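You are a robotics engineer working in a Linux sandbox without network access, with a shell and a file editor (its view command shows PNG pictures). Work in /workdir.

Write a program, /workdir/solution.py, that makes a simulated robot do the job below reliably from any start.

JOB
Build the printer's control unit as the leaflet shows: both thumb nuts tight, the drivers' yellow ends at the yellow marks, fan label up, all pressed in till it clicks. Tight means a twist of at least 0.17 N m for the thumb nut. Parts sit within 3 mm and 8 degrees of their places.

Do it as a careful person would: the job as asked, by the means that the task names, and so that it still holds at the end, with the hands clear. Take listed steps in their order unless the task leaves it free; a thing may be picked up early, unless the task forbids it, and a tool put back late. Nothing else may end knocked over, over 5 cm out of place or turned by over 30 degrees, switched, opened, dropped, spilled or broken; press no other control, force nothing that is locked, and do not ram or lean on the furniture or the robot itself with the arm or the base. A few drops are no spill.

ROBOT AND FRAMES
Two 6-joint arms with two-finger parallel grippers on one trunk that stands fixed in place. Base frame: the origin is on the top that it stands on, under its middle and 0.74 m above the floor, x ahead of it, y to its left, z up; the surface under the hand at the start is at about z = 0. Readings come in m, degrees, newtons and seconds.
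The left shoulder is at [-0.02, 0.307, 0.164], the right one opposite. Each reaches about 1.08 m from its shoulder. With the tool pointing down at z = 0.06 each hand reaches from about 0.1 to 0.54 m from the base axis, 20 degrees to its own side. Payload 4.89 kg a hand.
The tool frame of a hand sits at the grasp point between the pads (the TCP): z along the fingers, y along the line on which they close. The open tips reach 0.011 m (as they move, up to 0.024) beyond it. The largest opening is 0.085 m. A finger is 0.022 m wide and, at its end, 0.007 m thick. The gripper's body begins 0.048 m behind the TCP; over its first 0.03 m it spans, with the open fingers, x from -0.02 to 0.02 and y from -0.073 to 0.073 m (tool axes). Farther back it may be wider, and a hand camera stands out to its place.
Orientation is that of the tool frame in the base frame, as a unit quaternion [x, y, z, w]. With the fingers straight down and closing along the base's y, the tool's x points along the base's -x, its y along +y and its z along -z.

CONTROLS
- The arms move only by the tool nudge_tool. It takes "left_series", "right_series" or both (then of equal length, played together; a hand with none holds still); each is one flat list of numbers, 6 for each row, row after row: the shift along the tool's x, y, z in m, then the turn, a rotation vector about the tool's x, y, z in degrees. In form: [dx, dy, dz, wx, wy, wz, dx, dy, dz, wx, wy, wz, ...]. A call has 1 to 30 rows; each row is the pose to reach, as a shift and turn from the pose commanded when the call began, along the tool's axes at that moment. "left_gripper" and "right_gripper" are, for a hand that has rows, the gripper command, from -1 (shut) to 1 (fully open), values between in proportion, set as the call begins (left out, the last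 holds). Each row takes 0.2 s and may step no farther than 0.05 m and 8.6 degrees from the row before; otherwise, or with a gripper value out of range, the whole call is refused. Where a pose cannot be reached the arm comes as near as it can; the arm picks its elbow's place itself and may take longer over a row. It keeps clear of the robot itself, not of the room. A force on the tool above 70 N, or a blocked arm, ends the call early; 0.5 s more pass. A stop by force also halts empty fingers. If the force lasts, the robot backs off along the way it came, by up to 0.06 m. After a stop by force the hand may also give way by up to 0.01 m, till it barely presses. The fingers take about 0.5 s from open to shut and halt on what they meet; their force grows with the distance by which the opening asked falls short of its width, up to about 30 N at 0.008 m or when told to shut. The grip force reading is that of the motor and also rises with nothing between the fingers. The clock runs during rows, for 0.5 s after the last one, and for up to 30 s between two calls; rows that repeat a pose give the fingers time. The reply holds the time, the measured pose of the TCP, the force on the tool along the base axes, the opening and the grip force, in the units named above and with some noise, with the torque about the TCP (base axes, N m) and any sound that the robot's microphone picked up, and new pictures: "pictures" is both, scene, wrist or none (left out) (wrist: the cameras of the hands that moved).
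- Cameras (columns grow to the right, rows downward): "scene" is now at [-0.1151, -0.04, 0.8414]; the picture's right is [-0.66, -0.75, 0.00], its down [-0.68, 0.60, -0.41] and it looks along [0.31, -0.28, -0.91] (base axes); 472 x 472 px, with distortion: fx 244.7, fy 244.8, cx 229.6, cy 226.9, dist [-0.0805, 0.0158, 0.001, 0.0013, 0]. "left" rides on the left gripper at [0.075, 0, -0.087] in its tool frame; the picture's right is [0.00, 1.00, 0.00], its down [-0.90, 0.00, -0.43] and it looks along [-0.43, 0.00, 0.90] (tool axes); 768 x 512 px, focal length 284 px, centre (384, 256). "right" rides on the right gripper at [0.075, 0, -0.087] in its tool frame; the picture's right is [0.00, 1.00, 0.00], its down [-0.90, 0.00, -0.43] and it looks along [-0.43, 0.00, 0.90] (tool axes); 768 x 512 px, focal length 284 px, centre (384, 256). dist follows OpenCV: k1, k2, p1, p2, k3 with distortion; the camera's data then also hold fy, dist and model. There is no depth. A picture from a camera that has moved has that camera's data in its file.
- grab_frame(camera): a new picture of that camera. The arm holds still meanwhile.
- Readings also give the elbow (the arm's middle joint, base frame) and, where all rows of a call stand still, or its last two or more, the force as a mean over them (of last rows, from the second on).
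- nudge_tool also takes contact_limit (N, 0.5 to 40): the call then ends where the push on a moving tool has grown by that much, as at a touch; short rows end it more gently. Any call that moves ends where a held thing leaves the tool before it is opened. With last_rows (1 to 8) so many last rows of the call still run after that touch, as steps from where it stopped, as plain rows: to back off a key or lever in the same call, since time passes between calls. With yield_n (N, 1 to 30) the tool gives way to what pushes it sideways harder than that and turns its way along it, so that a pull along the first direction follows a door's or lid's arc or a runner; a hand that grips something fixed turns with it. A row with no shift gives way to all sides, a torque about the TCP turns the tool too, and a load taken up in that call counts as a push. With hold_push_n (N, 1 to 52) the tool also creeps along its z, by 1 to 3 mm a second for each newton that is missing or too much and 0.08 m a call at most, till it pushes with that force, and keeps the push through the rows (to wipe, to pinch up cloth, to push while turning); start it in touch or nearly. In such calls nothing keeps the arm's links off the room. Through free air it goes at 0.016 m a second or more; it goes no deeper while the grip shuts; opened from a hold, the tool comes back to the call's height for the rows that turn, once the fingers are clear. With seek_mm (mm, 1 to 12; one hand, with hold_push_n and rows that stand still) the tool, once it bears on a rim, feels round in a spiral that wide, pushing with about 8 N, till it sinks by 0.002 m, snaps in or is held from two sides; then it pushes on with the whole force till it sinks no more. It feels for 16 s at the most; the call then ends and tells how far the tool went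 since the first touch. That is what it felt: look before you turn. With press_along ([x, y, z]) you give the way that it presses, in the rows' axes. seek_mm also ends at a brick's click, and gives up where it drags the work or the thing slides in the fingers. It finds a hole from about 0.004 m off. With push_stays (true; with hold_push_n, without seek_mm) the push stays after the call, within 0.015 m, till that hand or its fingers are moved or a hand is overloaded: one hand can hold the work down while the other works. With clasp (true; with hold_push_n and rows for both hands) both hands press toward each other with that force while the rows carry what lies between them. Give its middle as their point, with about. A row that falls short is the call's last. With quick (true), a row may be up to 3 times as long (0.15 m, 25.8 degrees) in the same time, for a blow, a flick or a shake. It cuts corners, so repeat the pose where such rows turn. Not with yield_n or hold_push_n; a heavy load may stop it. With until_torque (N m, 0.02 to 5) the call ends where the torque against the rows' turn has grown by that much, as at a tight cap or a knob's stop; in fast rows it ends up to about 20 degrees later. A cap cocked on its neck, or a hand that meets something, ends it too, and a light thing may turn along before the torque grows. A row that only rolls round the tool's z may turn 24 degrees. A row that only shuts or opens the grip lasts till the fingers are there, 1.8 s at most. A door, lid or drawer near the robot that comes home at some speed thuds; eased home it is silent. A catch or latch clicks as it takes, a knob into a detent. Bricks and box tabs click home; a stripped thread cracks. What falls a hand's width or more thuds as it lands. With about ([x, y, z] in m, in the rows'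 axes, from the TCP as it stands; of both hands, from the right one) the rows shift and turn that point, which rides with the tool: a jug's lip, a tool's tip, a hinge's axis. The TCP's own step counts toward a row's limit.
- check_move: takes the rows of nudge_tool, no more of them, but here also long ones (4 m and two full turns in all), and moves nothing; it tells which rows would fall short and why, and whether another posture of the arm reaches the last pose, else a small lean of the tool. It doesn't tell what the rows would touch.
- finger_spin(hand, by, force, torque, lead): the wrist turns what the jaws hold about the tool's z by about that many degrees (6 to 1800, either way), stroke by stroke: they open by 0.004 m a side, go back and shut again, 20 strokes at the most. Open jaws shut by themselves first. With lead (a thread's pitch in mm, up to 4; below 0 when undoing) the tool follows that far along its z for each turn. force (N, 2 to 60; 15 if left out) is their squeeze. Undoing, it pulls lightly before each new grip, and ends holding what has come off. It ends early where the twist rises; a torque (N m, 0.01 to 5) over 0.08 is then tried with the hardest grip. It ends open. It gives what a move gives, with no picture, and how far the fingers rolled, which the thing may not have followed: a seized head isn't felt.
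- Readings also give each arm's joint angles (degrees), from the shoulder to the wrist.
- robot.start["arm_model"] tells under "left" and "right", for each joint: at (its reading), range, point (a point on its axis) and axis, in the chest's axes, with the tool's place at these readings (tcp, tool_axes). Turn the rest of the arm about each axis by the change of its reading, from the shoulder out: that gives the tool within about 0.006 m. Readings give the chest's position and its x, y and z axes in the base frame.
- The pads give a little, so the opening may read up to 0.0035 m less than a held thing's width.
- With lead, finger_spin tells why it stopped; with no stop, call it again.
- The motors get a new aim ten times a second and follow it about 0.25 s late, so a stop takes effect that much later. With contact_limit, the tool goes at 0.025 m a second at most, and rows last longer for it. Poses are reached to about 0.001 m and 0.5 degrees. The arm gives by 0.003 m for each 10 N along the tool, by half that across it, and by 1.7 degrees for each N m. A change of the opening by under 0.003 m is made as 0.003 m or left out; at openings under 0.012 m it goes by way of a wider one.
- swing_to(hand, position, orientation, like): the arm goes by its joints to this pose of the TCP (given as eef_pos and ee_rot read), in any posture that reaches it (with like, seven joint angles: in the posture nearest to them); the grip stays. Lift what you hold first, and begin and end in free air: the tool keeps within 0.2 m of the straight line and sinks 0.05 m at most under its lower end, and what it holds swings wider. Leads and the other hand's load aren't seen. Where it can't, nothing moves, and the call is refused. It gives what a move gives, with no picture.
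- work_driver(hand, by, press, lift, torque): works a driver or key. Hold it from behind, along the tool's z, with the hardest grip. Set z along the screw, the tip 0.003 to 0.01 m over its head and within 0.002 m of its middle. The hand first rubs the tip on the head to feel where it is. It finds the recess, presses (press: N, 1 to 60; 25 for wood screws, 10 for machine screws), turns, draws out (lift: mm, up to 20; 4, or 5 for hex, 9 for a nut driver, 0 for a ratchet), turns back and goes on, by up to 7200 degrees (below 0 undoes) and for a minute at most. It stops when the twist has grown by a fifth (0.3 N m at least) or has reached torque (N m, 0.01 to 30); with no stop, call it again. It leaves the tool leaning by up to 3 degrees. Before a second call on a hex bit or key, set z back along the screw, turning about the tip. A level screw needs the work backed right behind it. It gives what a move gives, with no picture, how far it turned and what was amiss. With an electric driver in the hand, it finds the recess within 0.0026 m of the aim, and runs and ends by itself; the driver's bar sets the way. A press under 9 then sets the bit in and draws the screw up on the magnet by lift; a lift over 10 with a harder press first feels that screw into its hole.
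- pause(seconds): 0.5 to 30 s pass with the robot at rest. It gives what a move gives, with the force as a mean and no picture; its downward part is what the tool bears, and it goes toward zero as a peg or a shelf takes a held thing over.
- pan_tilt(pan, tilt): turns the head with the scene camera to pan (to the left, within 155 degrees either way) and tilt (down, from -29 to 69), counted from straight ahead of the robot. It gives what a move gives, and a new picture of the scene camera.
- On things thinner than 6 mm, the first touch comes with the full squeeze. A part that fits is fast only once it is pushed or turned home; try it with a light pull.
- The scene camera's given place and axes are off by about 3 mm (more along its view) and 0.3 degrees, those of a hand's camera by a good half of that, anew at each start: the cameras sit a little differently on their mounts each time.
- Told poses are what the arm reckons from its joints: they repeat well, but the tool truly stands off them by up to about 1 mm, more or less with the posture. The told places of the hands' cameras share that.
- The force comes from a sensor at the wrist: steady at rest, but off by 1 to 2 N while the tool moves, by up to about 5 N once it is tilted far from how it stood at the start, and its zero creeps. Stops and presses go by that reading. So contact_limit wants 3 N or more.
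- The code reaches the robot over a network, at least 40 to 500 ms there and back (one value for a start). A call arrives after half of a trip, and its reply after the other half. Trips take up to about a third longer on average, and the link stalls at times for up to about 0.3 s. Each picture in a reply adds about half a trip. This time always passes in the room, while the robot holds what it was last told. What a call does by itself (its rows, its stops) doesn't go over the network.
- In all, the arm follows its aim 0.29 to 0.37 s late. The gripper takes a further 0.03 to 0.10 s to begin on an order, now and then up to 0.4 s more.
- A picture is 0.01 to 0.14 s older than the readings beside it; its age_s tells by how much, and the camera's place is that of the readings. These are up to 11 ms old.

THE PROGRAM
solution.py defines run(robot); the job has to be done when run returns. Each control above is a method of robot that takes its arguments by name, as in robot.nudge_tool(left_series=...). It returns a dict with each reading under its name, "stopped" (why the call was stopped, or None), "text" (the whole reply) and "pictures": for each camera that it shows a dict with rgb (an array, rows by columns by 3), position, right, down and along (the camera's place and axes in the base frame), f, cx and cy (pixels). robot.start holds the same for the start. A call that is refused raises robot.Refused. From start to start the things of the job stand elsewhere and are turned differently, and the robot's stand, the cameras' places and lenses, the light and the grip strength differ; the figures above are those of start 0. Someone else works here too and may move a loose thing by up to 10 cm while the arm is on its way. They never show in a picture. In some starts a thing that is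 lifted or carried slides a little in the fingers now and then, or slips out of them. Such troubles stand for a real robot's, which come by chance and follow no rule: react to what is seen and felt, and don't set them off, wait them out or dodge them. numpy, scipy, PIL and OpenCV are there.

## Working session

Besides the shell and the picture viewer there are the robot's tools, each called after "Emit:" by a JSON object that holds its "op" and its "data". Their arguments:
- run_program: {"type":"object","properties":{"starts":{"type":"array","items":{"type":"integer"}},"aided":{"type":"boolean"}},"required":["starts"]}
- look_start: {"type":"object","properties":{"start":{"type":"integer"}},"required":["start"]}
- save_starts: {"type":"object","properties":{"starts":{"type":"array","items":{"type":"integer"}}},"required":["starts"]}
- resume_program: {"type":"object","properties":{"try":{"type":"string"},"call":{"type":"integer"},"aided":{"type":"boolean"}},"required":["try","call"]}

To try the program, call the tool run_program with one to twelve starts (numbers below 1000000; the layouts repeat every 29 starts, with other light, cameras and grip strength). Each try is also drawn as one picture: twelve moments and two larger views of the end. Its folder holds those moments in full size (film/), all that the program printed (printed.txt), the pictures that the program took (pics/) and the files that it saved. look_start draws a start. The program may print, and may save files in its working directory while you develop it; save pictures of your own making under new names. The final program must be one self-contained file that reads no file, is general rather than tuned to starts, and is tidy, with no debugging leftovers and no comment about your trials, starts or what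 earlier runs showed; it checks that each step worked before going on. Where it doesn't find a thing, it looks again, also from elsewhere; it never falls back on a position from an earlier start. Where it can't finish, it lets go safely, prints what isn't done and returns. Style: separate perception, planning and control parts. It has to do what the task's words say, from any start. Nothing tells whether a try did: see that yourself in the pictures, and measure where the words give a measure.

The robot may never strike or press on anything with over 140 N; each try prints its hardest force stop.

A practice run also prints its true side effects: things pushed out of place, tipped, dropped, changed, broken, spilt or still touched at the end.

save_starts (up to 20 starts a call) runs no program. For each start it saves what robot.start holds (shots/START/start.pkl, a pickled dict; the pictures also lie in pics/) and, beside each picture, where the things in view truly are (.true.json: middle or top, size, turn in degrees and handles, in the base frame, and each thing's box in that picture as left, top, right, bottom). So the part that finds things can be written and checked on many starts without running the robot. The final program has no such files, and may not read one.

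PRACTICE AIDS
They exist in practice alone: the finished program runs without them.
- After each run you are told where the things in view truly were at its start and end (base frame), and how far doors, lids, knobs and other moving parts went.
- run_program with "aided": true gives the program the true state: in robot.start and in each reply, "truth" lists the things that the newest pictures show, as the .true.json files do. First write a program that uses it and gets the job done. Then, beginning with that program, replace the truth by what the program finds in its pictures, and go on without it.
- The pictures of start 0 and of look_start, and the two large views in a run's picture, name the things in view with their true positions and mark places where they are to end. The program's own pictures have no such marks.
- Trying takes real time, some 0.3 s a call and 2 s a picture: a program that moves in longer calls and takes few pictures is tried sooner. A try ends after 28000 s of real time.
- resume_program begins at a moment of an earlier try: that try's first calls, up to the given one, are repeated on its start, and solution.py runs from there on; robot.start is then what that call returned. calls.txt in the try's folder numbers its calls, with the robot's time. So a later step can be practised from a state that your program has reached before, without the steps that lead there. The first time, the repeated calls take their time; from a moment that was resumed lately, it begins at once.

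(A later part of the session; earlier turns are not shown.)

Emit:
{"op": "run_program", "data": {"starts": [174,178,183,184,186,189,193,196,199,201], "aided": true}}

```text
start 174: the program ran to its end; ended at 1886 s after 521 calls; force stops 0; side effects: none; picture: runs/025_start174/film.png
truly, at the start (base frame, m): controller chassis middle [0.31, -0.488, 0.02], turned -90.0 degrees; control board middle [0.101, -0.225, 0.014], turned -144.0 degrees; stepper driver middle [0.233, -0.733, 0.007], turned -40.0 degrees; stepper driver middle [0.395, -0.727, 0.007], turned -109.0 degrees; stepper driver middle [0.343, -0.743, 0.007], turned -22.0 degrees; terminal block middle [0.393, -0.678, 0.007], turned 54.0 degrees; terminal block middle [0.464, -0.522, 0.007], turned 139.0 degrees; terminal block middle [0.402, -0.795, 0.007], turned -58.0 degrees; blade fuse middle [0.431, -0.474, 0.003], turned 175.0 degrees; blade fuse middle [0.628, -0.14, 0.003], turned 82.0 degrees; relay middle [0.425, 0.007, 0.008], turned 138.0 degrees; radio module middle [0.481, -0.183, 0.009], turned -45.0 degrees; thumb nut middle [0.502, -0.359, 0.009], turned -114.0 degrees; thumb nut middle [0.448, -0.303, 0.009], turned -28.0 degrees; fan bridge middle [0.464, -0.669, 0.032], turned -1.0 degrees; board fan middle [0.445, -0.409, 0.008], turned -89.0 degrees
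truly, at the end (base frame, m): controller chassis middle [0.307, -0.486, 0.02], turned -89.0 degrees; control board middle [0.306, -0.435, 0.028], turned -89.0 degrees; stepper driver middle [0.338, -0.489, 0.03], turned -89.0 degrees; stepper driver middle [0.336, -0.371, 0.03], turned -89.0 degrees; stepper driver middle [0.337, -0.43, 0.03], turned -89.0 degrees; stepper driver middle [0.337, -0.4, 0.03], turned -89.0 degrees; terminal block middle [0.269, -0.39, 0.027], turned -89.0 degrees; terminal block middle [0.27, -0.419, 0.027], turned -89.0 degrees; blade fuse middle [0.273, -0.475, 0.027], turned 91.0 degrees; blade fuse middle [0.274, -0.498, 0.027], turned 91.0 degrees; relay middle [0.303, -0.383, 0.029], turned -89.0 degrees; radio module middle [0.305, -0.487, 0.036], turned -89.0 degrees; thumb nut middle [0.35, -0.513, 0.025], turned 79.0 degrees; thumb nut middle [0.262, -0.358, 0.025], turned -144.0 degrees; fan bridge middle [0.306, -0.436, 0.039], turned -89.0 degrees; board fan middle [0.306, -0.436, 0.068], turned -89.0 degrees
terminal block: no terminal block is in sight and within reach
terminal block: no terminal block is in sight and within reach
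terminal block: no terminal block is in sight and within reach
terminal block: no terminal block is in sight and within reach
FAILED terminal block
blue fuse: the blue fuse is not in the fingers as it should be
The control unit is built.

start 178: the program ran to its end; ended at 3029 s after 972 calls; force stops 0; side effects: none; picture: runs/025_start178/film.png
truly, at the start (base frame, m): controller chassis middle [0.21, -0.311, 0.02], turned 91.0 degrees; control board middle [0.148, -0.039, 0.014], turned -110.0 degrees; stepper driver middle [0.207, -0.501, 0.007], turned 177.0 degrees; stepper driver middle [0.326, -0.489, 0.012], turned -102.0 degrees; stepper driver middle [0.238, -0.653, 0.007], turned 118.0 degrees; stepper driver middle [0.299, -0.544, 0.007], turned -38.0 degrees; stepper driver middle [0.22, -0.602, 0.007], turned 143.0 degrees; terminal block middle [0.337, -0.602, 0.007], turned -92.0 degrees; terminal block middle [0.427, -0.3, 0.007], turned -112.0 degrees; terminal block middle [0.439, -0.425, 0.007], turned 148.0 degrees; blade fuse middle [0.471, -0.246, 0.003], turned -80.0 degrees; blade fuse middle [0.559, -0.049, 0.003], turned -143.0 degrees; relay middle [0.32, 0.029, 0.008], turned 51.0 degrees; radio module middle [0.468, -0.17, 0.009], turned -2.0 degrees; thumb nut middle [0.343, -0.403, 0.009], turned -125.0 degrees; thumb nut middle [0.401, -0.219, 0.009], turned 21.0 degrees
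truly, at the end (base frame, m): controller chassis middle [0.21, -0.311, 0.02], turned 91.0 degrees; control board middle [0.21, -0.362, 0.028], turned 91.0 degrees; stepper driver middle [0.178, -0.308, 0.03], turned 91.0 degrees; stepper driver middle [0.408, 0.331, 0.01], turned -77.0 degrees; stepper driver middle [0.18, -0.397, 0.03], turned 91.0 degrees; stepper driver middle [0.179, -0.338, 0.03], turned 90.0 degrees; terminal block middle [0.247, -0.407, 0.027], turned 91.0 degrees; blade fuse middle [0.243, -0.322, 0.027], turned 91.0 degrees; relay middle [0.213, -0.413, 0.03], turned 91.0 degrees; radio module middle [0.229, -0.297, 0.035], turned 79.0 degrees; thumb nut middle [0.166, -0.284, 0.025], turned -100.0 degrees; thumb nut middle [0.256, -0.438, 0.025], turned 163.0 degrees; fan bridge middle [0.211, -0.361, 0.039], turned 91.0 degrees; board fan middle [0.211, -0.361, 0.068], turned 1.0 degrees; planet gear middle [0.353, 0.326, 0.01], turned -90.0 degrees; pin cap middle [0.431, 0.331, 0.006], turned 82.0 degrees
thumb nut: no thumb nut is in sight and within reach
driver: the driver is not in its opening
driver: the driver is not in its opening
driver: the driver is not in its opening
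driver: the left arm did not get there (None)
FAILED driver
radio: the left arm did not get there (stopped in row 11 (left hand): the held thing left the tool; the commanded pose is now the measured one)
radio: no radio is in sight and within reach
radio: no radio is in sight and within reach
radio: no radio is in sight and within reach
FAILED radio
terminal block: the left arm did not get there (stopped in row 7 (left hand): the held thing left the tool; the commanded pose is now the measured one)
blue fuse: the left hand met something
blue fuse: the left hand met something
blue fuse: the left hand met something
blue fuse: the left hand met something
FAILED blue fuse
The control unit is built.

start 183: the program ran to its end; ended at 1721 s after 529 calls; force stops 0; side effects: none; picture: runs/025_start183/film.png
truly, at the start (base frame, m): controller chassis middle [0.329, -0.432, 0.02], turned -91.0 degrees; control board middle [0.187, -0.162, 0.014], turned 114.0 degrees; stepper driver middle [0.207, -0.638, 0.007], turned 166.0 degrees; stepper driver middle [0.329, -0.628, 0.007], turned -116.0 degrees; stepper driver middle [0.337, -0.741, 0.007], turned -156.0 degrees; terminal block middle [0.212, -0.683, 0.007], turned -111.0 degrees; terminal block middle [0.339, -0.811, 0.007], turned 177.0 degrees; terminal block middle [0.181, -0.457, 0.007], turned 106.0 degrees; blade fuse middle [0.197, -0.331, 0.003], turned -72.0 degrees; blade fuse middle [0.488, -0.189, 0.003], turned 92.0 degrees; relay middle [0.44, -0.305, 0.008], turned 78.0 degrees; radio module middle [0.472, -0.357, 0.009], turned 92.0 degrees; thumb nut middle [0.451, -0.418, 0.009], turned 109.0 degrees; thumb nut middle [0.471, -0.234, 0.009], turned -22.0 degrees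; fan bridge middle [0.543, -0.728, 0.026], turned -17.0 degrees; board fan middle [0.465, -0.491, 0.008], turned -139.0 degrees
truly, at the end (base frame, m): controller chassis middle [0.325, -0.43, 0.02], turned -90.0 degrees; control board middle [0.325, -0.38, 0.028], turned -90.0 degrees; stepper driver middle [0.356, -0.404, 0.03], turned -90.0 degrees; stepper driver middle [0.356, -0.434, 0.03], turned -90.0 degrees; stepper driver middle [0.356, -0.375, 0.03], turned -90.0 degrees; stepper driver middle [0.356, -0.316, 0.03], turned -90.0 degrees; stepper driver middle [0.356, -0.345, 0.03], turned -90.0 degrees; terminal block middle [0.289, -0.334, 0.027], turned 90.0 degrees; terminal block middle [0.289, -0.392, 0.028], turned -90.0 degrees; terminal block middle [0.289, -0.363, 0.027], turned -90.0 degrees; blade fuse middle [0.291, -0.419, 0.027], turned -90.0 degrees; blade fuse middle [0.292, -0.442, 0.027], turned 90.0 degrees; relay middle [0.323, -0.328, 0.029], turned -90.0 degrees; radio module middle [0.324, -0.432, 0.037], turned -90.0 degrees; thumb nut middle [0.281, -0.302, 0.025], turned -68.0 degrees; thumb nut middle [0.368, -0.457, 0.025], turned -118.0 degrees
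radio: no radio is in sight and within reach
The control unit is built.

start 184: the program ran to its end; ended at 1617 s after 547 calls; force stops 0; side effects: none; picture: runs/025_start184/film.png
truly, at the start (base frame, m): controller chassis middle [0.347, -0.536, 0.02], turned -87.0 degrees; control board middle [0.229, -0.226, 0.014], turned -67.0 degrees; stepper driver middle [0.159, -0.786, 0.007], turned -61.0 degrees; stepper driver middle [0.202, -0.657, 0.007], turned 129.0 degrees; stepper driver middle [0.311, -0.891, 0.007], turned -65.0 degrees; stepper driver middle [0.299, -0.747, 0.007], turned 10.0 degrees; stepper driver middle [0.403, -0.816, 0.007], turned -13.0 degrees; terminal block middle [0.363, -0.886, 0.007], turned -163.0 degrees; terminal block middle [0.347, -0.778, 0.007], turned 44.0 degrees; blade fuse middle [0.17, -0.482, 0.003], turned 132.0 degrees; blade fuse middle [0.228, -0.584, 0.003], turned -29.0 degrees; relay middle [0.351, -0.276, 0.008], turned -79.0 degrees; radio module middle [0.405, -0.225, 0.009], turned -169.0 degrees; thumb nut middle [0.505, -0.509, 0.009], turned -167.0 degrees; thumb nut middle [0.462, -0.449, 0.009], turned -9.0 degrees; fan bridge middle [0.497, -0.712, 0.026], turned 13.0 degrees
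truly, at the end (base frame, m): controller chassis middle [0.344, -0.534, 0.02], turned -86.0 degrees; control board middle [0.342, -0.485, 0.028], turned -86.0 degrees; stepper driver middle [0.37, -0.449, 0.03], turned -86.0 degrees; stepper driver middle [0.374, -0.507, 0.03], turned -86.0 degrees; stepper driver middle [0.376, -0.537, 0.03], turned -86.0 degrees; stepper driver middle [0.368, -0.419, 0.03], turned -86.0 degrees; stepper driver middle [0.372, -0.478, 0.03], turned -87.0 degrees; terminal block middle [0.306, -0.5, 0.028], turned -86.0 degrees; terminal block middle [0.304, -0.471, 0.028], turned 94.0 degrees; terminal block middle [0.302, -0.442, 0.027], turned -86.0 degrees; blade fuse middle [0.31, -0.526, 0.027], turned -86.0 degrees; blade fuse middle [0.311, -0.549, 0.027], turned -86.0 degrees; relay middle [0.336, -0.433, 0.03], turned -86.0 degrees; radio module middle [0.343, -0.537, 0.036], turned -86.0 degrees; thumb nut middle [0.389, -0.559, 0.025], turned 82.0 degrees; thumb nut middle [0.293, -0.41, 0.025], turned -137.0 degrees
driver: the driver is not in the fingers as it should be
The control unit is built.

start 186: the program ran to its end; ended at 1610 s after 548 calls; force stops 0; side effects: none; picture: runs/025_start186/film.png
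truly, at the start (base frame, m): controller chassis middle [0.32, -0.446, 0.02], turned -93.0 degrees; control board middle [0.19, -0.178, 0.014], turned -157.0 degrees; stepper driver middle [0.174, -0.611, 0.007], turned 156.0 degrees; stepper driver middle [0.374, -0.636, 0.007], turned -176.0 degrees; stepper driver middle [0.208, -0.721, 0.007], turned -95.0 degrees; terminal block middle [0.255, -0.777, 0.007], turned 52.0 degrees; terminal block middle [0.381, -0.683, 0.007], turned 52.0 degrees; terminal block middle [0.25, -0.693, 0.007], turned -54.0 degrees; blade fuse middle [0.391, -0.027, 0.003], turned -65.0 degrees; blade fuse middle [0.372, -0.118, 0.003], turned 53.0 degrees; relay middle [0.46, -0.049, 0.008], turned -162.0 degrees; radio module middle [0.435, -0.117, 0.009], turned -138.0 degrees; thumb nut middle [0.465, -0.446, 0.009], turned -74.0 degrees; thumb nut middle [0.507, -0.267, 0.009], turned 107.0 degrees; fan bridge middle [0.516, -0.693, 0.026], turned 94.0 degrees; board fan middle [0.479, -0.534, 0.008], turned 84.0 degrees
truly, at the end (base frame, m): controller chassis middle [0.317, -0.445, 0.02], turned -92.0 degrees; control board middle [0.319, -0.395, 0.028], turned -92.0 degrees; stepper driver middle [0.351, -0.392, 0.03], turned -92.0 degrees; stepper driver middle [0.349, -0.421, 0.03], turned -93.0 degrees; stepper driver middle [0.348, -0.451, 0.03], turned -92.0 degrees; stepper driver middle [0.353, -0.333, 0.03], turned -92.0 degrees; stepper driver middle [0.352, -0.362, 0.03], turned -92.0 degrees; terminal block middle [0.283, -0.406, 0.028], turned -92.0 degrees; terminal block middle [0.284, -0.377, 0.027], turned -92.0 degrees; terminal block middle [0.285, -0.348, 0.027], turned -92.0 degrees; blade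 fuse middle [0.283, -0.433, 0.027], turned -92.0 degrees; blade fuse middle [0.283, -0.456, 0.027], turned 88.0 degrees; relay middle [0.32, -0.343, 0.029], turned -93.0 degrees; radio module middle [0.316, -0.447, 0.037], turned -92.0 degrees; thumb nut middle [0.359, -0.474, 0.025], turned 124.0 degrees; thumb nut middle [0.279, -0.315, 0.025], turned -14.0 degrees
driver: the right hand met something
The control unit is built.

start 189: the program ran to its end; ended at 3449 s after 1164 calls; force stops 0; side effects: cu bridge is still touched; picture: runs/025_start189/film.png
truly, at the start (base frame, m): controller chassis middle [0.245, -0.143, 0.02], turned -54.0 degrees; control board middle [0.241, 0.212, 0.014], turned -70.0 degrees; stepper driver middle [0.285, -0.366, 0.007], turned -176.0 degrees; stepper driver middle [0.21, -0.365, 0.007], turned 24.0 degrees; stepper driver middle [0.267, -0.486, 0.007], turned -132.0 degrees; stepper driver middle [0.357, -0.341, 0.007], turned 56.0 degrees; stepper driver middle [0.407, -0.361, 0.007], turned -123.0 degrees; terminal block middle [0.329, -0.442, 0.007], turned -170.0 degrees; terminal block middle [0.495, -0.458, 0.007], turned -122.0 degrees; terminal block middle [0.56, -0.43, 0.007], turned 95.0 degrees; blade fuse middle [0.461, -0.031, 0.003], turned -79.0 degrees; blade fuse middle [0.515, 0.064, 0.003], turned 165.0 degrees; relay middle [0.454, 0.243, 0.008], turned 22.0 degrees; radio module middle [0.552, 0.139, 0.009], turned 69.0 degrees; thumb nut middle [0.439, -0.128, 0.009], turned 18.0 degrees; thumb nut middle [0.442, 0.016, 0.009], turned 98.0 degrees
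truly, at the end (base frame, m): controller chassis middle [0.244, -0.141, 0.02], turned -54.0 degrees; control board middle [0.215, -0.101, 0.028], turned -54.0 degrees; stepper driver middle [0.202, -0.031, 0.03], turned -54.0 degrees; stepper driver middle [0.254, -0.192, 0.018], turned 178.0 degrees; stepper driver middle [0.22, -0.055, 0.03], turned -55.0 degrees; terminal block middle [0.159, -0.085, 0.027], turned -55.0 degrees; terminal block middle [0.176, -0.109, 0.028], turned -54.0 degrees; terminal block middle [0.193, -0.132, 0.029], turned -54.0 degrees; relay middle [0.18, -0.058, 0.03], turned -53.0 degrees; radio module middle [0.244, -0.145, 0.037], turned -54.0 degrees; thumb nut middle [0.295, -0.139, 0.025], turned -119.0 degrees; thumb nut middle [0.134, -0.063, 0.025], turned 5.0 degrees; fan bridge middle [0.215, -0.107, 0.046], turned -54.0 degrees; board fan middle [0.501, -0.211, 0.008], turned 47.0 degrees; fuse stand middle [0.404, 0.081, 0.006], turned -90.0 degrees; control unit leaflet middle [0.652, -0.115, 0.133], turned -90.0 degrees
board: the left hand met something
board: the board does not go in
driver: the driver is not in its opening
driver: the driver is not in its opening
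driver: the driver is not where it was
driver: the driver is not in its opening
driver: the left arm did not get there (stopped in row 14 (left hand): the held thing left the tool; the commanded pose is now the measured one)
driver: no driver is in sight and within reach
driver: no driver is in sight and within reach
driver: no driver is in sight and within reach
driver: no driver is in sight and within reach
FAILED driver
terminal block: the right arm did not get there (stopped in row 12 (right hand): the held thing left the tool; the commanded pose is now the measured one)
red fuse: the red fuse is not where it was
blue fuse: the blue fuse is not where it was
blue fuse: the blue fuse is not where it was
blue fuse: the blue fuse is not where it was
blue fuse: the blue fuse is not where it was
FAILED blue fuse
guard

start 193: the program ran to its end; ended at 1776 s after 592 calls; force stops 0; side effects: cu fuse blue is still touched; picture: runs/025_start193/film.png
truly, at the start (base frame, m): controller chassis middle [0.257, -0.586, 0.02], turned -93.0 degrees; control board middle [0.173, -0.197, 0.014], turned -98.0 degrees; stepper driver middle [0.112, -0.813, 0.007], turned 160.0 degrees; stepper driver middle [0.209, -0.878, 0.012], turned -98.0 degrees; stepper driver middle [0.061, -0.8, 0.007], turned -15.0 degrees; stepper driver middle [0.302, -0.839, 0.007], turned -63.0 degrees; terminal block middle [0.105, -0.6, 0.007], turned 87.0 degrees; terminal block middle [0.371, -0.861, 0.007], turned -135.0 degrees; terminal block middle [0.428, -0.666, 0.007], turned 109.0 degrees; blade fuse middle [0.128, -0.51, 0.003], turned -62.0 degrees; relay middle [0.307, -0.169, 0.008], turned 99.0 degrees; radio module middle [0.381, -0.241,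 0.009], turned -145.0 degrees; thumb nut middle [0.423, -0.518, 0.009], turned -53.0 degrees; thumb nut middle [0.427, -0.462, 0.009], turned 115.0 degrees; fan bridge middle [0.503, -0.845, 0.026], turned -43.0 degrees; board fan middle [0.396, -0.589, 0.008], turned 150.0 degrees
truly, at the end (base frame, m): controller chassis middle [0.255, -0.585, 0.02], turned -92.0 degrees; control board middle [0.257, -0.535, 0.028], turned -92.0 degrees; stepper driver middle [0.287, -0.561, 0.03], turned -92.0 degrees; stepper driver middle [0.29, -0.472, 0.03], turned -92.0 degrees; stepper driver middle [0.288, -0.531, 0.03], turned -92.0 degrees; stepper driver middle [0.286, -0.59, 0.03], turned -92.0 degrees; stepper driver middle [0.289, -0.502, 0.03], turned -92.0 degrees; terminal block middle [0.221, -0.517, 0.027], turned 88.0 degrees; terminal block middle [0.221, -0.546, 0.028], turned 88.0 degrees; terminal block middle [0.222, -0.488, 0.027], turned 88.0 degrees; blade fuse middle [0.222, -0.573, 0.027], turned 88.0 degrees; blade fuse middle [0.128, -0.509, 0.016], turned -139.0 degrees; relay middle [0.257, -0.483, 0.03], turned 88.0 degrees; radio module middle [0.253, -0.587, 0.036], turned -92.0 degrees; thumb nut middle [0.216, -0.455, 0.025], turned -177.0 degrees; fan bridge middle [0.503, -0.845, 0.026], turned -43.0 degrees
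driver: no camera gets a view
terminal block: the right hand met something
terminal block: the right hand met something
terminal block: the terminal block does not go in
red fuse: the red fuse is not in the fingers as it should be
red fuse: the left arm did not get there (stopped in row 3 (left hand): the held thing left the tool; the commanded pose is now the measured one)
blue fuse: the right arm did not get there (None)
blue fuse: the right arm did not get there (None)
blue fuse: the right arm did not get there (None)
blue fuse: the right arm did not get there (None)
FAILED blue fuse
fan bridge: the right arm did not get there (None)
fan bridge: the right arm did not get there (None)
fan bridge: the right arm did not get there (None)
fan bridge: the right arm did not get there (None)
FAILED fan bridge
fan: the right arm did not get there (None)
fan: the right arm did not get there (None)
fan: the right arm did not get there (None)
fan: the right arm did not get there (None)
FAILED fan
The hands may not be clear: the right arm did not get there (None)
The control unit is built.

start 196: the program ran to its end; ended at 1483 s after 514 calls; force stops 0; side effects: none; picture: runs/025_start196/film.png
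truly, at the start (base frame, m): controller chassis middle [0.241, -0.362, 0.02], turned -90.0 degrees; control board middle [0.062, -0.131, 0.014], turned -175.0 degrees; stepper driver middle [0.21, -0.601, 0.007], turned 93.0 degrees; stepper driver middle [0.152, -0.636, 0.007], turned -20.0 degrees; stepper driver middle [0.15, -0.763, 0.007], turned -35.0 degrees; stepper driver middle [0.287, -0.605, 0.007], turned 91.0 degrees; stepper driver middle [0.263, -0.741, 0.007], turned -31.0 degrees; terminal block middle [0.407, -0.326, 0.007], turned -78.0 degrees; terminal block middle [0.435, -0.598, 0.007], turned 51.0 degrees; terminal block middle [0.354, -0.422, 0.007], turned -162.0 degrees; blade fuse middle [0.426, -0.07, 0.003], turned -178.0 degrees; blade fuse middle [0.361, -0.242, 0.003], turned -10.0 degrees; relay middle [0.313, -0.081, 0.008], turned 129.0 degrees; radio module middle [0.389, 0.022, 0.009], turned 9.0 degrees; thumb nut middle [0.459, -0.335, 0.009], turned 2.0 degrees; thumb nut middle [0.413, -0.216, 0.009], turned 97.0 degrees
truly, at the end (base frame, m): controller chassis middle [0.242, -0.362, 0.02], turned -90.0 degrees; control board middle [0.242, -0.312, 0.028], turned -90.0 degrees; stepper driver middle [0.273, -0.278, 0.03], turned -90.0 degrees; stepper driver middle [0.273, -0.337, 0.03], turned -90.0 degrees; stepper driver middle [0.273, -0.248, 0.03], turned -90.0 degrees; stepper driver middle [0.273, -0.366, 0.03], turned -90.0 degrees; terminal block middle [0.206, -0.266, 0.027], turned -90.0 degrees; terminal block middle [0.206, -0.295, 0.028], turned -90.0 degrees; terminal block middle [0.206, -0.324, 0.028], turned -90.0 degrees; blade fuse middle [0.208, -0.351, 0.027], turned -90.0 degrees; blade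 fuse middle [0.209, -0.374, 0.027], turned 90.0 degrees; relay middle [0.241, -0.26, 0.029], turned -90.0 degrees; radio module middle [0.24, -0.364, 0.036], turned -90.0 degrees; thumb nut middle [0.285, -0.39, 0.025], turned -135.0 degrees; thumb nut middle [0.199, -0.234, 0.025], turned -53.0 degrees; fan bridge middle [0.242, -0.312, 0.039], turned 90.0 degrees
The control unit is built.

start 199: the program ran to its end; ended at 1729 s after 527 calls; force stops 0; side effects: none; picture: runs/025_start199/film.png
truly, at the start (base frame, m): controller chassis middle [0.323, -0.544, 0.02], turned -90.0 degrees; control board middle [0.145, -0.276, 0.014], turned -2.0 degrees; stepper driver middle [0.281, -0.728, 0.012], turned -66.0 degrees; stepper driver middle [0.245, -0.828, 0.007], turned -40.0 degrees; stepper driver middle [0.352, -0.754, 0.012], turned -84.0 degrees; stepper driver middle [0.34, -0.859, 0.007], turned -41.0 degrees; terminal block middle [0.399, -0.858, 0.007], turned -134.0 degrees; terminal block middle [0.059, -0.729, 0.007], turned -34.0 degrees; blade fuse middle [0.459, -0.456, 0.003], turned 79.0 degrees; blade fuse middle [0.341, -0.26, 0.003], turned -145.0 degrees; relay middle [0.214, -0.177, 0.008], turned -129.0 degrees; radio module middle [0.482, -0.141, 0.009], turned -73.0 degrees; thumb nut middle [0.509, -0.466, 0.009], turned 35.0 degrees; thumb nut middle [0.517, -0.414, 0.009], turned 167.0 degrees; fan bridge middle [0.194, -0.713, 0.026], turned 10.0 degrees; board fan middle [0.468, -0.594, 0.008], turned -94.0 degrees
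truly, at the end (base frame, m): controller chassis middle [0.321, -0.542, 0.02], turned -89.0 degrees; control board middle [0.321, -0.492, 0.028], turned -89.0 degrees; stepper driver middle [0.352, -0.516, 0.03], turned -90.0 degrees; stepper driver middle [0.351, -0.457, 0.03], turned -89.0 degrees; stepper driver middle [0.353, -0.545, 0.03], turned -89.0 degrees; stepper driver middle [0.351, -0.427, 0.03], turned -89.0 degrees; terminal block middle [0.284, -0.446, 0.027], turned 90.0 degrees; blade fuse middle [0.288, -0.531, 0.028], turned -89.0 degrees; blade fuse middle [0.288, -0.554, 0.027], turned -89.0 degrees; relay middle [0.318, -0.44, 0.03], turned -89.0 degrees; radio module middle [0.32, -0.544, 0.036], turned -89.0 degrees; thumb nut middle [0.276, -0.415, 0.025], turned -163.0 degrees; thumb nut middle [0.365, -0.57, 0.025], turned 7.0 degrees; fan bridge middle [0.32, -0.492, 0.039], turned 91.0 degrees; board fan middle [0.32, -0.492, 0.068], turned 90.0 degrees; fuse stand middle [0.403, -0.318, 0.006], turned -90.0 degrees
fan bridge: the right hand met something
fan bridge: the right hand met something
fan bridge: the fan bridge is not where it was
The control unit is built.

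start 201: the program ran to its end; ended at 223 s after 62 calls; force stops 0; side effects: none; picture: runs/025_start201/film.png
truly, at the start (base frame, m): controller chassis middle [0.264, -0.377, 0.02], turned -87.0 degrees; control board middle [0.151, -0.022, 0.014], turned 81.0 degrees; stepper driver middle [0.143, -0.591, 0.007], turned 73.0 degrees; stepper driver middle [0.069, -0.578, 0.007], turned -5.0 degrees; stepper driver middle [0.165, -0.754, 0.007], turned 161.0 degrees; stepper driver middle [0.277, -0.593, 0.007], turned 108.0 degrees; stepper driver middle [0.23, -0.64, 0.007], turned 110.0 degrees; terminal block middle [0.392, -0.629, 0.007], turned 118.0 degrees; terminal block middle [0.08, -0.71, 0.007], turned 85.0 degrees; terminal block middle [0.343, -0.742, 0.007], turned -177.0 degrees; blade fuse middle [0.435, -0.038, 0.003], turned -118.0 degrees; relay middle [0.261, -0.078, 0.008], turned 179.0 degrees; radio module middle [0.042, -0.245, 0.009], turned -11.0 degrees; thumb nut middle [0.384, -0.33, 0.009], turned -104.0 degrees; thumb nut middle [0.454, -0.348, 0.009], turned -113.0 degrees; fan bridge middle [0.502, -0.663, 0.026], turned -85.0 degrees
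truly, at the end (base frame, m): controller chassis middle [0.264, -0.377, 0.02], turned -87.0 degrees; control board middle [0.093, -0.062, 0.014], turned 81.0 degrees; stepper driver middle [0.143, -0.591, 0.007], turned 73.0 degrees; stepper driver middle [0.069, -0.578, 0.007], turned -5.0 degrees; stepper driver middle [0.277, -0.593, 0.007], turned 108.0 degrees; stepper driver middle [0.23, -0.64, 0.007], turned 110.0 degrees; blade fuse middle [0.435, -0.038, 0.003], turned -118.0 degrees; blade fuse middle [0.274, -0.123, 0.003], turned -119.0 degrees; relay middle [0.261, -0.078, 0.008], turned 179.0 degrees; radio module middle [0.042, -0.245, 0.009], turned -11.0 degrees; thumb nut middle [0.384, -0.33, 0.009], turned -104.0 degrees; thumb nut middle [0.454, -0.348, 0.009], turned -113.0 degrees; fan bridge middle [0.502, -0.663, 0.026], turned -85.0 degrees; board fan middle [0.417, -0.412, 0.008], turned -162.0 degrees; fuse stand middle [0.353, -0.169, 0.006], turned -90.0 degrees; winder base middle [0.268, 0.411, 0.041], turned -90.0 degrees
board: the board is not where it was
board: no board is in sight and within reach
board: no board is in sight and within reach
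board: no board is in sight and within reach
FAILED board
Not done: board, thumb nut, thumb nut, driver, driver, driver, driver, driver, radio, relay, terminal block, terminal block, terminal block, red fuse, blue fuse, fan bridge, fan
```

```bash
cd /workdir && cat dev/lg.sh && for s in 174 178 183 184 186 189 193 196 199 201; do tail -1 runs/025_start$s/log.txt | cut -c1-150; done; echo; grep "=====" runs/025_start196/log.txt; echo; cut -c1-200 runs/025_start201/log.txt
```

```text
#!/bin/bash
grep -v '^  File\|^    \|^Traceback\|^<run_path\|^$\|\] unit True\|\] rose [a-z]* joints allow[^|]*$' /workdir/runs/$1/log.txt | sed 's/stopped in row \([0-9]*\) ([a-z]* hand): the force on the tool changed.*/TOUCH/; s/[a-z]* joints allow a turn about the tool.s z of: \[[^]]*\] *|* *//; s/  */ /g; s/\[ /[/g; s/ \]/]/g' | cut -c1-${2:-200}
[521 1886s] END wall 2266 cpu 165 mem 187
[972 3028s] END wall 4036 cpu 333 mem 200
[529 1720s] END wall 2136 cpu 180 mem 181
[547 1617s] END wall 2024 cpu 169 mem 187
[548 1610s] END wall 2159 cpu 140 mem 177
[1165 3448s] END wall 4501 cpu 365 mem 183
[592 1776s] END wall 2393 cpu 164 mem 190
[514 1482s] END wall 1965 cpu 129 mem 179
[527 1729s] END wall 2206 cpu 170 mem 181
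[62 223s] END wall 260 cpu 36 mem 164

[0 0s] ===== board wall 1 cpu 1 mem 47
[26 88s] ===== thumb nut wall 128 cpu 19 mem 126
[49 290s] ===== thumb nut wall 436 cpu 24 mem 140
[70 492s] ===== driver wall 734 cpu 32 mem 140
[112 581s] ===== driver wall 823 cpu 41 mem 131
[145 652s] ===== driver wall 900 cpu 48 mem 128
[181 730s] ===== driver wall 983 cpu 56 mem 128
[207 789s] ===== driver wall 1046 cpu 62 mem 166
[233 847s] ===== radio wall 1108 cpu 67 mem 165
[264 918s] ===== relay wall 1193 cpu 74 mem 115
[297 994s] ===== terminal block wall 1288 cpu 81 mem 122
[326 1060s] ===== terminal block wall 1367 cpu 86 mem 164
[363 1144s] ===== terminal block wall 1461 cpu 94 mem 167
[392 1208s] ===== red fuse wall 1536 cpu 99 mem 169
[431 1290s] ===== blue fuse wall 1657 cpu 104 mem 179
[469 1370s] ===== fan bridge wall 1772 cpu 110 mem 179
[495 1445s] ===== fan wall 1891 cpu 124 mem 179

[0 0s] ===== board wall 1 cpu 1 mem 49
[12 46s] refit chassis True 0.73 [ 0.4 -1.  -0.4] [0.  0.  0.2] z 0.0 0.2s
[12 46s] survey [ 0.2636 -0.3782  0.    ] -87 ['board', 'fan bridge', 'fuse stand'] 57s
[12 46s] plan board left final  lean 0 0 w 16.0 area 323 [ 0.2608 -0.3283] 1.9s
[14 57s] see board L0.04 A-0.82 B0.65 NO [ 0.152  -0.0226  0.0134] [0. 0. 1.] [-0.4 -0.2  1.2] [0.  0.  0.4] []
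[15 64s] examine board L0.02 A-0.48 B0.60 NO [ 0.138  -0.0313  0.0145] [0. 0. 1.] [-11.2  12.3   2.3] [  0.    0.  -40.7] []
[15 64s] TROUBLE the board is not where it was ['carry_out', 'move_on', 'pick']
[29 114s] refit chassis True 0.75 [-0.4 -1.  -0.1] [0.  0.  0.2] z 0.0 0.3s
[29 114s] survey [ 0.2633 -0.3779  0.    ] -87 ['fan bridge', 'fuse stand'] 48s
[29 114s] TROUBLE no board is in sight and within reach ['carry_out', 'move_on', 'plan']
[44 166s] refit chassis True 0.73 [ 0.1 -0.8 -1.2] [0.  0.  0.1] z 0.0 0.2s
[44 166s] survey [ 0.2635 -0.378   0.    ] -87 ['fan bridge', 'fuse stand'] 52s
[44 166s] TROUBLE no board is in sight and within reach ['carry_out', 'move_on', 'plan']
[59 218s] refit chassis True 0.74 [ 0.3 -1.  -0.6] [0.  0.  0.3] z 0.0 0.4s
[59 218s] survey [ 0.2633 -0.378   0.    ] -87 ['fan bridge', 'fuse stand'] 51s
[59 218s] TROUBLE no board is in sight and within reach ['carry_out', 'move_on', 'plan']
[59 218s] result False
[62 223s] END wall 260 cpu 36 mem 164
```

```bash
cd /workdir && awk '/===== driver/{c++} c>=1' runs/025_start178/log.txt | grep -v "refit\|result" | cut -c1-190 | awk '/===== relay/{exit} 1' | head -150
```

```text
[87 573s] ===== driver wall 834 cpu 45 mem 150
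[90 585s] examine driver L0.65 A0.20 B0.98 OK [ 0.3261 -0.4882  0.0118] [0. 0. 1.] [-0.5 -0.9  0. ] [0.  0.  5.1] [('stepper driver', [-0.1, -0.8, 0.3], 0)]
[90 585s] NOPLAN driver [ 0.3261 -0.4882  0.0118] 0.5s
[90 585s] plan driver right table  lean 0 0 w 12.0 area 154 [ 0.3577 -0.43  ] 0.7s
[91 591s] see driver L0.63 A-0.01 B1.00 NO [ 0.3261 -0.4883  0.0118] [0. 0. 1.] [ 0.1 -0.   0. ] [0. 0. 1.] [('stepper driver', [-0.1, -0.7, 0.3], 0)]
[92 593s] examine driver L0.88 A0.29 B1.00 OK [ 0.3261 -0.4887  0.0118] [0. 0. 1.] [0.5 0.1 0. ] [ 0.   0.  -4.2] [('stepper driver', [-0.1, -0.3, 0.3], 0)]
[96 601s] picked 0.0121
[97 604s] inhand driver  0.89 [-0.2 -0.1  0. ] [ 0.  0. -0.]
[99 609s] let_go driver foot z 0.0 F [0.3 0.  2. ]
[101 612s] NOPLAN driver [ 0.3577 -0.43    0.0118] 0.1s
[101 612s] plan driver left final  lean 35 35 w 12.0 area 128 [ 0.1821 -0.426 ] 0.4s
[104 627s] see driver L0.84 A0.39 B1.00 OK [ 0.3578 -0.4307  0.0118] [0. 0. 1.] [ 0.7  0.2 -0. ] [ 0.   0.  -1.1] [('stepper driver', [0.2, 0.7, 0.3], 0)]
[108 636s] picked 0.0121
[110 643s] inhand driver  0.46 [0.1 0.2 0.1] [ 0. -0.  0.]
[111 647s] inhand driver  0.73 [0.1 0.2 0.1] [ 0. -0.  0.]
[114 655s] feel driver True rim 8.1 probes 1 moved [-0.2 -0.1 -2.8] F [1.1 1.3 0.3]
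[115 657s] feed driver True short 0.0 calls 3 [ 0.  -0.1  1.8] [-0.2  0.   0.1] tool [ 0.9  0.  -0. ]
[120 664s] press [16, 26, 36, 44] calls 4 click False moved [ 3.6 -0.2 12. ] gap 0.0121
[122 666s] walled False 13.8
[122 666s] TROUBLE the driver is not in its opening ['carry_out', 'move_on', 'seat_part']
[124 673s] inhand driver  0.84 [0.9 0.2 0.9] [ 0.  0. -0.]
[126 678s] let_go driver foot z 2.2 F [ 0.9 -4.9 -0.1]
[143 730s] survey [ 0.2094 -0.3111 -0.    ] 91 ['fan bridge', 'fuse stand'] 37s
[144 735s] examine driver L0.69 A0.55 B1.00 OK [ 0.299  -0.5439  0.0073] [ 0.99  0.   -0.12] [-0.1 -0.1 -0.8] [ 0.  0. -0.] [('stepper driver', [0.0, -0.1, -0.3], 97)]
[144 735s] NOPLAN driver [ 0.299  -0.5439  0.0073] 0.0s
[144 735s] plan driver right table  lean 0 0 w 20.7 area 52 [ 0.2878 -0.0517] 0.9s
[146 743s] see driver L0.87 A0.48 B1.00 OK [ 0.2988 -0.5436  0.0073] [ 0.99  0.   -0.12] [-0.  -0.1 -0.4] [ 0.4  0.  -0.1] [('stepper driver', [0.2, -0.4, -0.3], 97)]
[150 750s] picked 0.0205
[153 760s] inhand driver  0.8 [-0.2 -0.   0. ] [ 0. -0. -0.]
[155 766s] let_go driver foot z 1.7 F [ 0.2 -0.3  1.3]
[157 769s] NOPLAN driver [ 0.2979 -0.0576  0.0073] 0.0s
[157 769s] plan driver right table  lean 41 56 w 20.7 area 26 [ 0.2583 -0.0738] 0.5s
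[159 773s] see driver L0.88 A0.51 B1.00 OK [ 0.2981 -0.057   0.0073] [ 0.99 -0.   -0.12] [-0.  -0.6 -0.2] [-0.3 -0.   0. ] [('stepper driver', [-0.1, -0.0, -0.3], 97)]
[163 782s] picked 0.0205
[164 786s] inhand driver  0.9 [-0.3  0.1  0.1] [ 0. -0.  0.]
[166 791s] let_go driver foot z -0.3 F [-0.2 -0.8  1. ]
[168 794s] NOPLAN driver [ 0.2583 -0.0738  0.0118] 0.0s
[168 794s] plan driver left final  lean 35 35 w 12.0 area 60 [ 0.1809 -0.4258] 0.1s
[171 807s] see driver L0.79 A0.37 B1.00 OK [ 0.2593 -0.0731  0.0118] [0. 0. 1.] [ 0.2 -1.2  0. ] [0.  0.  0.9] [('stepper driver', [-0.3, 0.1, 0.3], 0)]
[175 815s] picked 0.0121
[176 818s] inhand driver  0.42 [-0.2  0.1  0.1] [-0.  0.  0.]
[177 822s] inhand driver  0.69 [0.1 0.1 0. ] [-0. -0.  0.]
[179 828s] feed driver True short 0.0 calls 1 [-0.3 -0.   1.6] [ 0.1  0.2 -0.1] tool [ 0.9 -0.3 -0. ]
[184 835s] press [16, 26, 36, 44] calls 4 click False moved [ 2.4  0.2 10.2] gap 0.0121
[186 838s] walled False 11.8
[186 838s] TROUBLE the driver is not in its opening ['carry_out', 'move_on', 'seat_part']
[187 841s] inhand driver  0.8 [0.1 0.3 0.2] [-0. -0.  0.]
[189 847s] let_go driver foot z 0.1 F [1.9 0.3 1.5]
[205 895s] survey [ 0.2095 -0.3112  0.    ] 91 ['fan bridge', 'fuse stand'] 38s
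[206 899s] examine driver L0.86 A0.33 B1.00 OK [ 0.3572 -0.4303  0.0118] [0. 0. 1.] [-0.1 -0.6  0. ] [ 0.   0.  -0.1] [('stepper driver', [-0.2, 0.3, 0.3], 0)]
[206 899s] NOPLAN driver [ 0.3572 -0.4303  0.0118] 0.1s
[206 899s] plan driver left final  lean 35 35 w 12.0 area 60 [ 0.1811 -0.4259] 0.2s
[209 912s] see driver L0.83 A0.38 B1.00 OK [ 0.3571 -0.4304  0.0118] [0. 0. 1.] [ 0.1 -0.1 -0. ] [ 0.   0.  -0.2] [('stepper driver', [-0.1, 0.4, 0.3], 0)]
[213 921s] picked 0.0121
[215 927s] inhand driver  0.77 [0.2 0.1 0.1] [ 0. -0. -0.]
[216 930s] inhand driver  0.78 [0.2 0.1 0.1] [0. 0. 0.]
[218 936s] feed driver True short 0.0 calls 1 [-0.   0.2  1.4] [-0.1  0.2  0.1] tool [ 0.9 -0.  -0. ]
[223 944s] press [16, 26, 36, 44] calls 4 click False moved [ 3.1 -0.5 10.8] gap 0.0121
[225 947s] walled False 12.2
[225 947s] TROUBLE the driver is not in its opening ['carry_out', 'move_on', 'seat_part']
[227 953s] inhand driver  0.81 [0.2 0.2 0.2] [-0.  0.  0.]
[229 959s] let_go driver foot z -0.1 F [ 0.8 -4.9  0. ]
[246 1010s] survey [ 0.2095 -0.3111  0.    ] 91 ['fan bridge', 'fuse stand'] 42s
[247 1014s] examine driver L0.88 A0.32 B1.00 OK [ 0.3576 -0.4309  0.0118] [0. 0. 1.] [-0.2 -0.7  0. ] [ 0.   0.  -0.8] [('stepper driver', [0.4, -0.1, 0.3], 0)]
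[247 1014s] NOPLAN driver [ 0.3576 -0.4309  0.0118] 0.0s
[247 1014s] plan driver left final  lean 20 20 w 12.0 area 138 [ 0.1812 -0.4258] 0.1s
[249 1025s] see driver L0.86 A0.29 B1.00 OK [ 0.3589 -0.4301  0.0118] [0. 0. 1.] [-0.8  1.3  0. ] [0.  0.  0.6] [('stepper driver', [-0.9, -0.9, 0.3], 0)]
[253 1034s] picked 0.0121
[255 1040s] inhand driver  0.84 [-0.6  0.3  0. ] [-0. -0. -0.]
[256 1043s] TROUBLE the left arm did not get there (None) ['move_on', 'seat_part', 'insert', 'reach', 'creep', 'follow']
[257 1048s] TROUBLE the left arm did not get there (stopped in row 17 (left hand): the held thing left the tool; the commanded pose is now the measured one) ['set_down', 'carry', 'travel', '
[257 1048s] ===== driver wall 1319 cpu 99 mem 172
[259 1054s] examine driver L0.80 A0.55 B0.98 OK [ 0.2372 -0.653   0.0073] [ 0.99  0.   -0.12] [ 0.2 -0.7  1.3] [ 1.4 -0.  -0.2] [('stepper driver', [0.8, 0.0, -0.3], 97)]
[259 1054s] plan driver right table  lean 0 0 w 20.7 area 52 [ 0.4157 -0.0085] 0.7s
[260 1058s] see driver L0.81 A0.29 B0.98 OK [ 0.2376 -0.6531  0.0073] [ 0.99  0.   -0.12] [-0.   0.3 -0.2] [ 0.1  0.  -0. ] [('stepper driver', [0.4, 0.1, -0.3], 97)]
[264 1066s] picked 0.0205
[265 1071s] inhand driver  0.75 [-0.2  0.   0.1] [ 0. -0. -0.]
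[267 1076s] let_go driver foot z -0.0 F [-0.1 -0.7  1.4]
[269 1079s] plan driver left table  lean 41 56 w 20.7 area 26 [ 0.3217 -0.1102] 0.2s
[272 1093s] see driver L0.85 A0.41 B1.00 OK [0.4107 0.0025 0.0073] [ 0.99  0.   -0.12] [0.  1.  0.3] [-0.6  0.   0.1] [('stepper driver', [-0.7, -0.5, -0.3], 97)]
[276 1102s] picked 0.0205
[277 1105s] inhand driver  0.82 [-0.9  0.   0.2] [-0.  0.  0.]
[279 1111s] let_go driver foot z -0.5 F [-0.7  0.   0.9]
[281 1114s] plan driver left final  lean 20 20 w 12.0 area 138 [ 0.1799 -0.3969] 0.1s
[283 1119s] see driver L0.88 A0.27 B1.00 OK [ 0.3222 -0.1096  0.0118] [0. 0. 1.] [-0.2  0.7  0. ] [ 0.   0.  -0.1] [('stepper driver', [-1.2, -0.4, 0.3], 0)]
[287 1128s] picked 0.0121
[289 1134s] inhand driver  0.87 [0.1 0.2 0. ] [-0.  0. -0.]
[290 1138s] inhand driver  0.79 [0.2 0.2 0. ] [-0. -0. -0.]
[292 1145s] feed driver True short 0.0 calls 1 [-0.1  0.1  1.3] [ 0.  -0.  -0.1] tool [-0.6  0.  -0. ]
[295 1150s] press [16, 26, 36, 44] calls 2 click True moved [-0.5  0.1 -1.4] gap 0.0121
[295 1150s] let_go driver foot z 17.4 F [1.6 0.3 0.9]
[297 1153s] ===== driver wall 1452 cpu 110 mem 151
[300 1164s] examine driver L0.71 A0.56 B0.98 OK [ 0.2192 -0.602   0.0073] [ 0.99  0.   -0.12] [ 0.2 -0.   1.4] [ 2.6 -0.  -0.3] [('stepper driver', [0.8, 0.0, -0.3], 97)]
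[300 1164s] plan driver right table  lean 20 20 w 20.7 area 51 [ 0.4202 -0.0043] 1.0s
[301 1169s] see driver L0.70 A0.59 B0.98 OK [ 0.2194 -0.6021  0.0073] [ 0.99  0.   -0.12] [-0.   0.1 -0.2] [-0.2 -0.   0. ] [('stepper driver', [0.6, 0.1, -0.3], 97)]
[305 1177s] picked 0.0205
[306 1181s] inhand driver  0.64 [ 1.3 -0.1  0.9] [-0. -0. -0.]
[308 1186s] let_go driver foot z 4.0 F [-0.3  0.4  1.9]
[310 1190s] plan driver right table  lean 41 56 w 20.7 area 26 [ 0.3218 -0.1103] 0.5s
[312 1194s] see driver L0.85 A0.41 B1.00 OK [0.412  0.0009 0.0073] [ 0.99  0.   -0.12] [-0.2  0.2 -2. ] [-0.8  0.   0.1] [('stepper driver', [-0.0, 0.1, -0.3], 97)]
[316 1203s] picked 0.0205
[317 1207s] inhand driver  0.87 [-0.5 -0.   0. ] [-0. -0.  0.]
[319 1212s] let_go driver foot z -0.3 F [-1.   0.4  1.9]
[321 1215s] plan driver left final  lean 35 35 w 12.0 area 128 [ 0.1791 -0.3669] 0.1s
[324 1228s] see driver L0.90 A0.35 B1.00 OK [ 0.3224 -0.1107  0.0118] [0. 0. 1.] [ 0.7 -0.   0. ] [ 0.   0.  -0.8] [('stepper driver', [-0.4, 0.7, 0.3], 0)]
[328 1236s] picked 0.0121
[329 1240s] inhand driver  0.71 [0.3 0.3 0.2] [ 0. -0. -0.]
[330 1244s] inhand driver  0.69 [0.2 0.3 0.2] [-0.  0.  0.]
[332 1250s] feed driver True short 0.0 calls 1 [0.1 0.9 2.1] [-0.   0.  -0.1] tool [ 1.9  0.1 -0. ]
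[336 1256s] press [16, 26, 36, 44] calls 3 click True moved [-0.3  0.  -1.8] gap 0.0121
[336 1256s] let_go driver foot z 17.8 F [-0.6  3.7  1.8]
[338 1259s] ===== driver wall 1580 cpu 121 mem 182
[339 1263s] examine driver L0.83 A0.39 B1.00 OK [ 0.2589 -0.0741  0.0118] [0. 0. 1.] [-0.4  0.1  0. ] [0.  0.  3.6] [('stepper driver', [-0.9, 0.1, 0.3], 0)]
[339 1263s] plan driver left final  lean 35 35 w 12.0 area 128 [ 0.1806 -0.3372] 0.1s
[340 1266s] see driver L0.89 A0.39 B1.00 OK [ 0.2586 -0.0739  0.0118] [0. 0. 1.] [0.3 0.1 0. ] [0.  0.  1.3] [('stepper driver', [-0.6, -0.1, 0.3], 0)]
[344 1274s] picked 0.0121
[345 1277s] inhand driver  0.39 [0.1 0.2 0.5] [-0. -0. -0.]
[346 1280s] inhand driver  0.74 [0.2 0.3 0.2] [-0.  0.  0.]
[349 1287s] feel driver True rim 6.3 probes 1 moved [ 0.8  0.2 -2.4] F [-0.5  1.6  1.3]
[350 1288s] feed driver True short 0.0 calls 3 [-0.   0.2  2.3] [ 0.  -0.3 -0.1] tool [ 1.5  0.  -0. ]
[353 1293s] press [16, 26, 36, 44] calls 2 click True moved [-0.9  0.5 -1.9] gap 0.0121
[353 1293s] let_go driver foot z 17.9 F [2.  0.8 1.1]
[355 1296s] ===== driver wall 1626 cpu 124 mem 182
[356 1299s] examine driver L0.82 A0.52 B0.95 OK [ 0.2081 -0.4997  0.0073] [ 0.99  0.   -0.12] [0.1 1.4 0.5] [ 0.5  0.  -0.1] [('stepper driver', [-1.1, -1.3, -0.3], 97)]
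[356 1299s] plan driver right table  lean 20 20 w 20.7 area 51 [ 0.3179 -0.0623] 0.8s
[358 1310s] see driver L0.69 A0.59 B0.96 OK [ 0.207  -0.5004  0.0073] [ 0.99  0.   -0.12] [ 0.1 -0.6  1. ] [ 1.1  0.  -0.1] [('stepper driver', [-0.0, -0.6, -0.3], 97)]
[362 1318s] picked 0.0205
[363 1322s] inhand driver  0.74 [ 0.  -0.1  0. ] [ 0.  0. -0.]
[365 1328s] let_go driver foot z -0.6 F [-0.1 -0.4  1.3]
[367 1331s] plan driver left table  lean 41 56 w 20.7 area 26 [ 0.266  -0.0743] 0.2s
[370 1344s] see driver L0.87 A0.43 B1.00 OK [ 0.3078 -0.0618  0.0073] [ 0.99  0.   -0.12] [-0.2  0.2 -1.5] [-1.4 -0.   0.2] [('stepper driver', [-0.8, -0.2, -0.3], 97)]
[374 1352s] picked 0.0205
[375 1356s] inhand driver  0.88 [-0.6  0.2  0.1] [ 0.  0. -0.]
[377 1362s] let_go driver foot z -0.9 F [1.8 2.  1.7]
[379 1365s] plan driver left final  lean 0 0 w 12.0 area 84 [ 0.18   -0.3078] 0.1s
[381 1370s] see driver L0.90 A0.36 B1.00 OK [ 0.2655 -0.0744  0.0118] [0. 0. 1.] [-0.5 -0.   0. ] [0.  0.  0.6] [('stepper driver', [-0.5, -0.6, 0.3], 0)]
[385 1378s] picked 0.0121
[387 1385s] inhand driver  0.83 [1.7 0.3 0.4] [ 0. -0. -0.]
[388 1388s] inhand driver  0.85 [1.8 0.2 0.5] [ 0. -0. -0.]
[401 1416s] feel driver True rim 8.7 probes 11 moved [ 2.  -0.2 -1.9] F [ 1.6 -2.4 -1.2]
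[404 1420s] walled True 3.9
[404 1420s] feed driver True short 0.0 calls 15 [-0.6 -1.8  4. ] [-0.   0.5  0.1] tool [ 1.8  0.7 -0. ]
[407 1425s] press [16, 26, 36, 44] calls 2 click True moved [ 0.3  0.1 -1.3] gap 0.0121
[407 1425s] let_go driver foot z 20.3 F [ 1.2 -1.6  0. ]
[409 1428s] ===== radio wall 1786 cpu 131 mem 193
[410 1432s] examine radio L0.87 A0.46 B0.99 OK [ 0.4677 -0.1695  0.0097] [ 0.    0.98 -0.17] [-0.2  0.2  1.3] [ 0.   0.1 -0. ] [('radio module', [0.3, -0.5, -0.7], 100)]
[410 1432s] plan radio right table  lean 51 49 w 16.9 area 60 [ 0.362 -0.234] 1.7s
[412 1447s] see radio L0.83 A0.71 B1.00 OK [ 0.4676 -0.17    0.0097] [ 0.    0.98 -0.17] [-0.1  0.1  0.4] [-0.   0.2 -0. ] [('radio module', [0.4, -0.0, -0.7], 100)]
[416 1455s] picked 0.0167
[417 1459s] inhand radio  0.82 [ 0.3 -0.1  0.4] [-0.  0. -0.]
```

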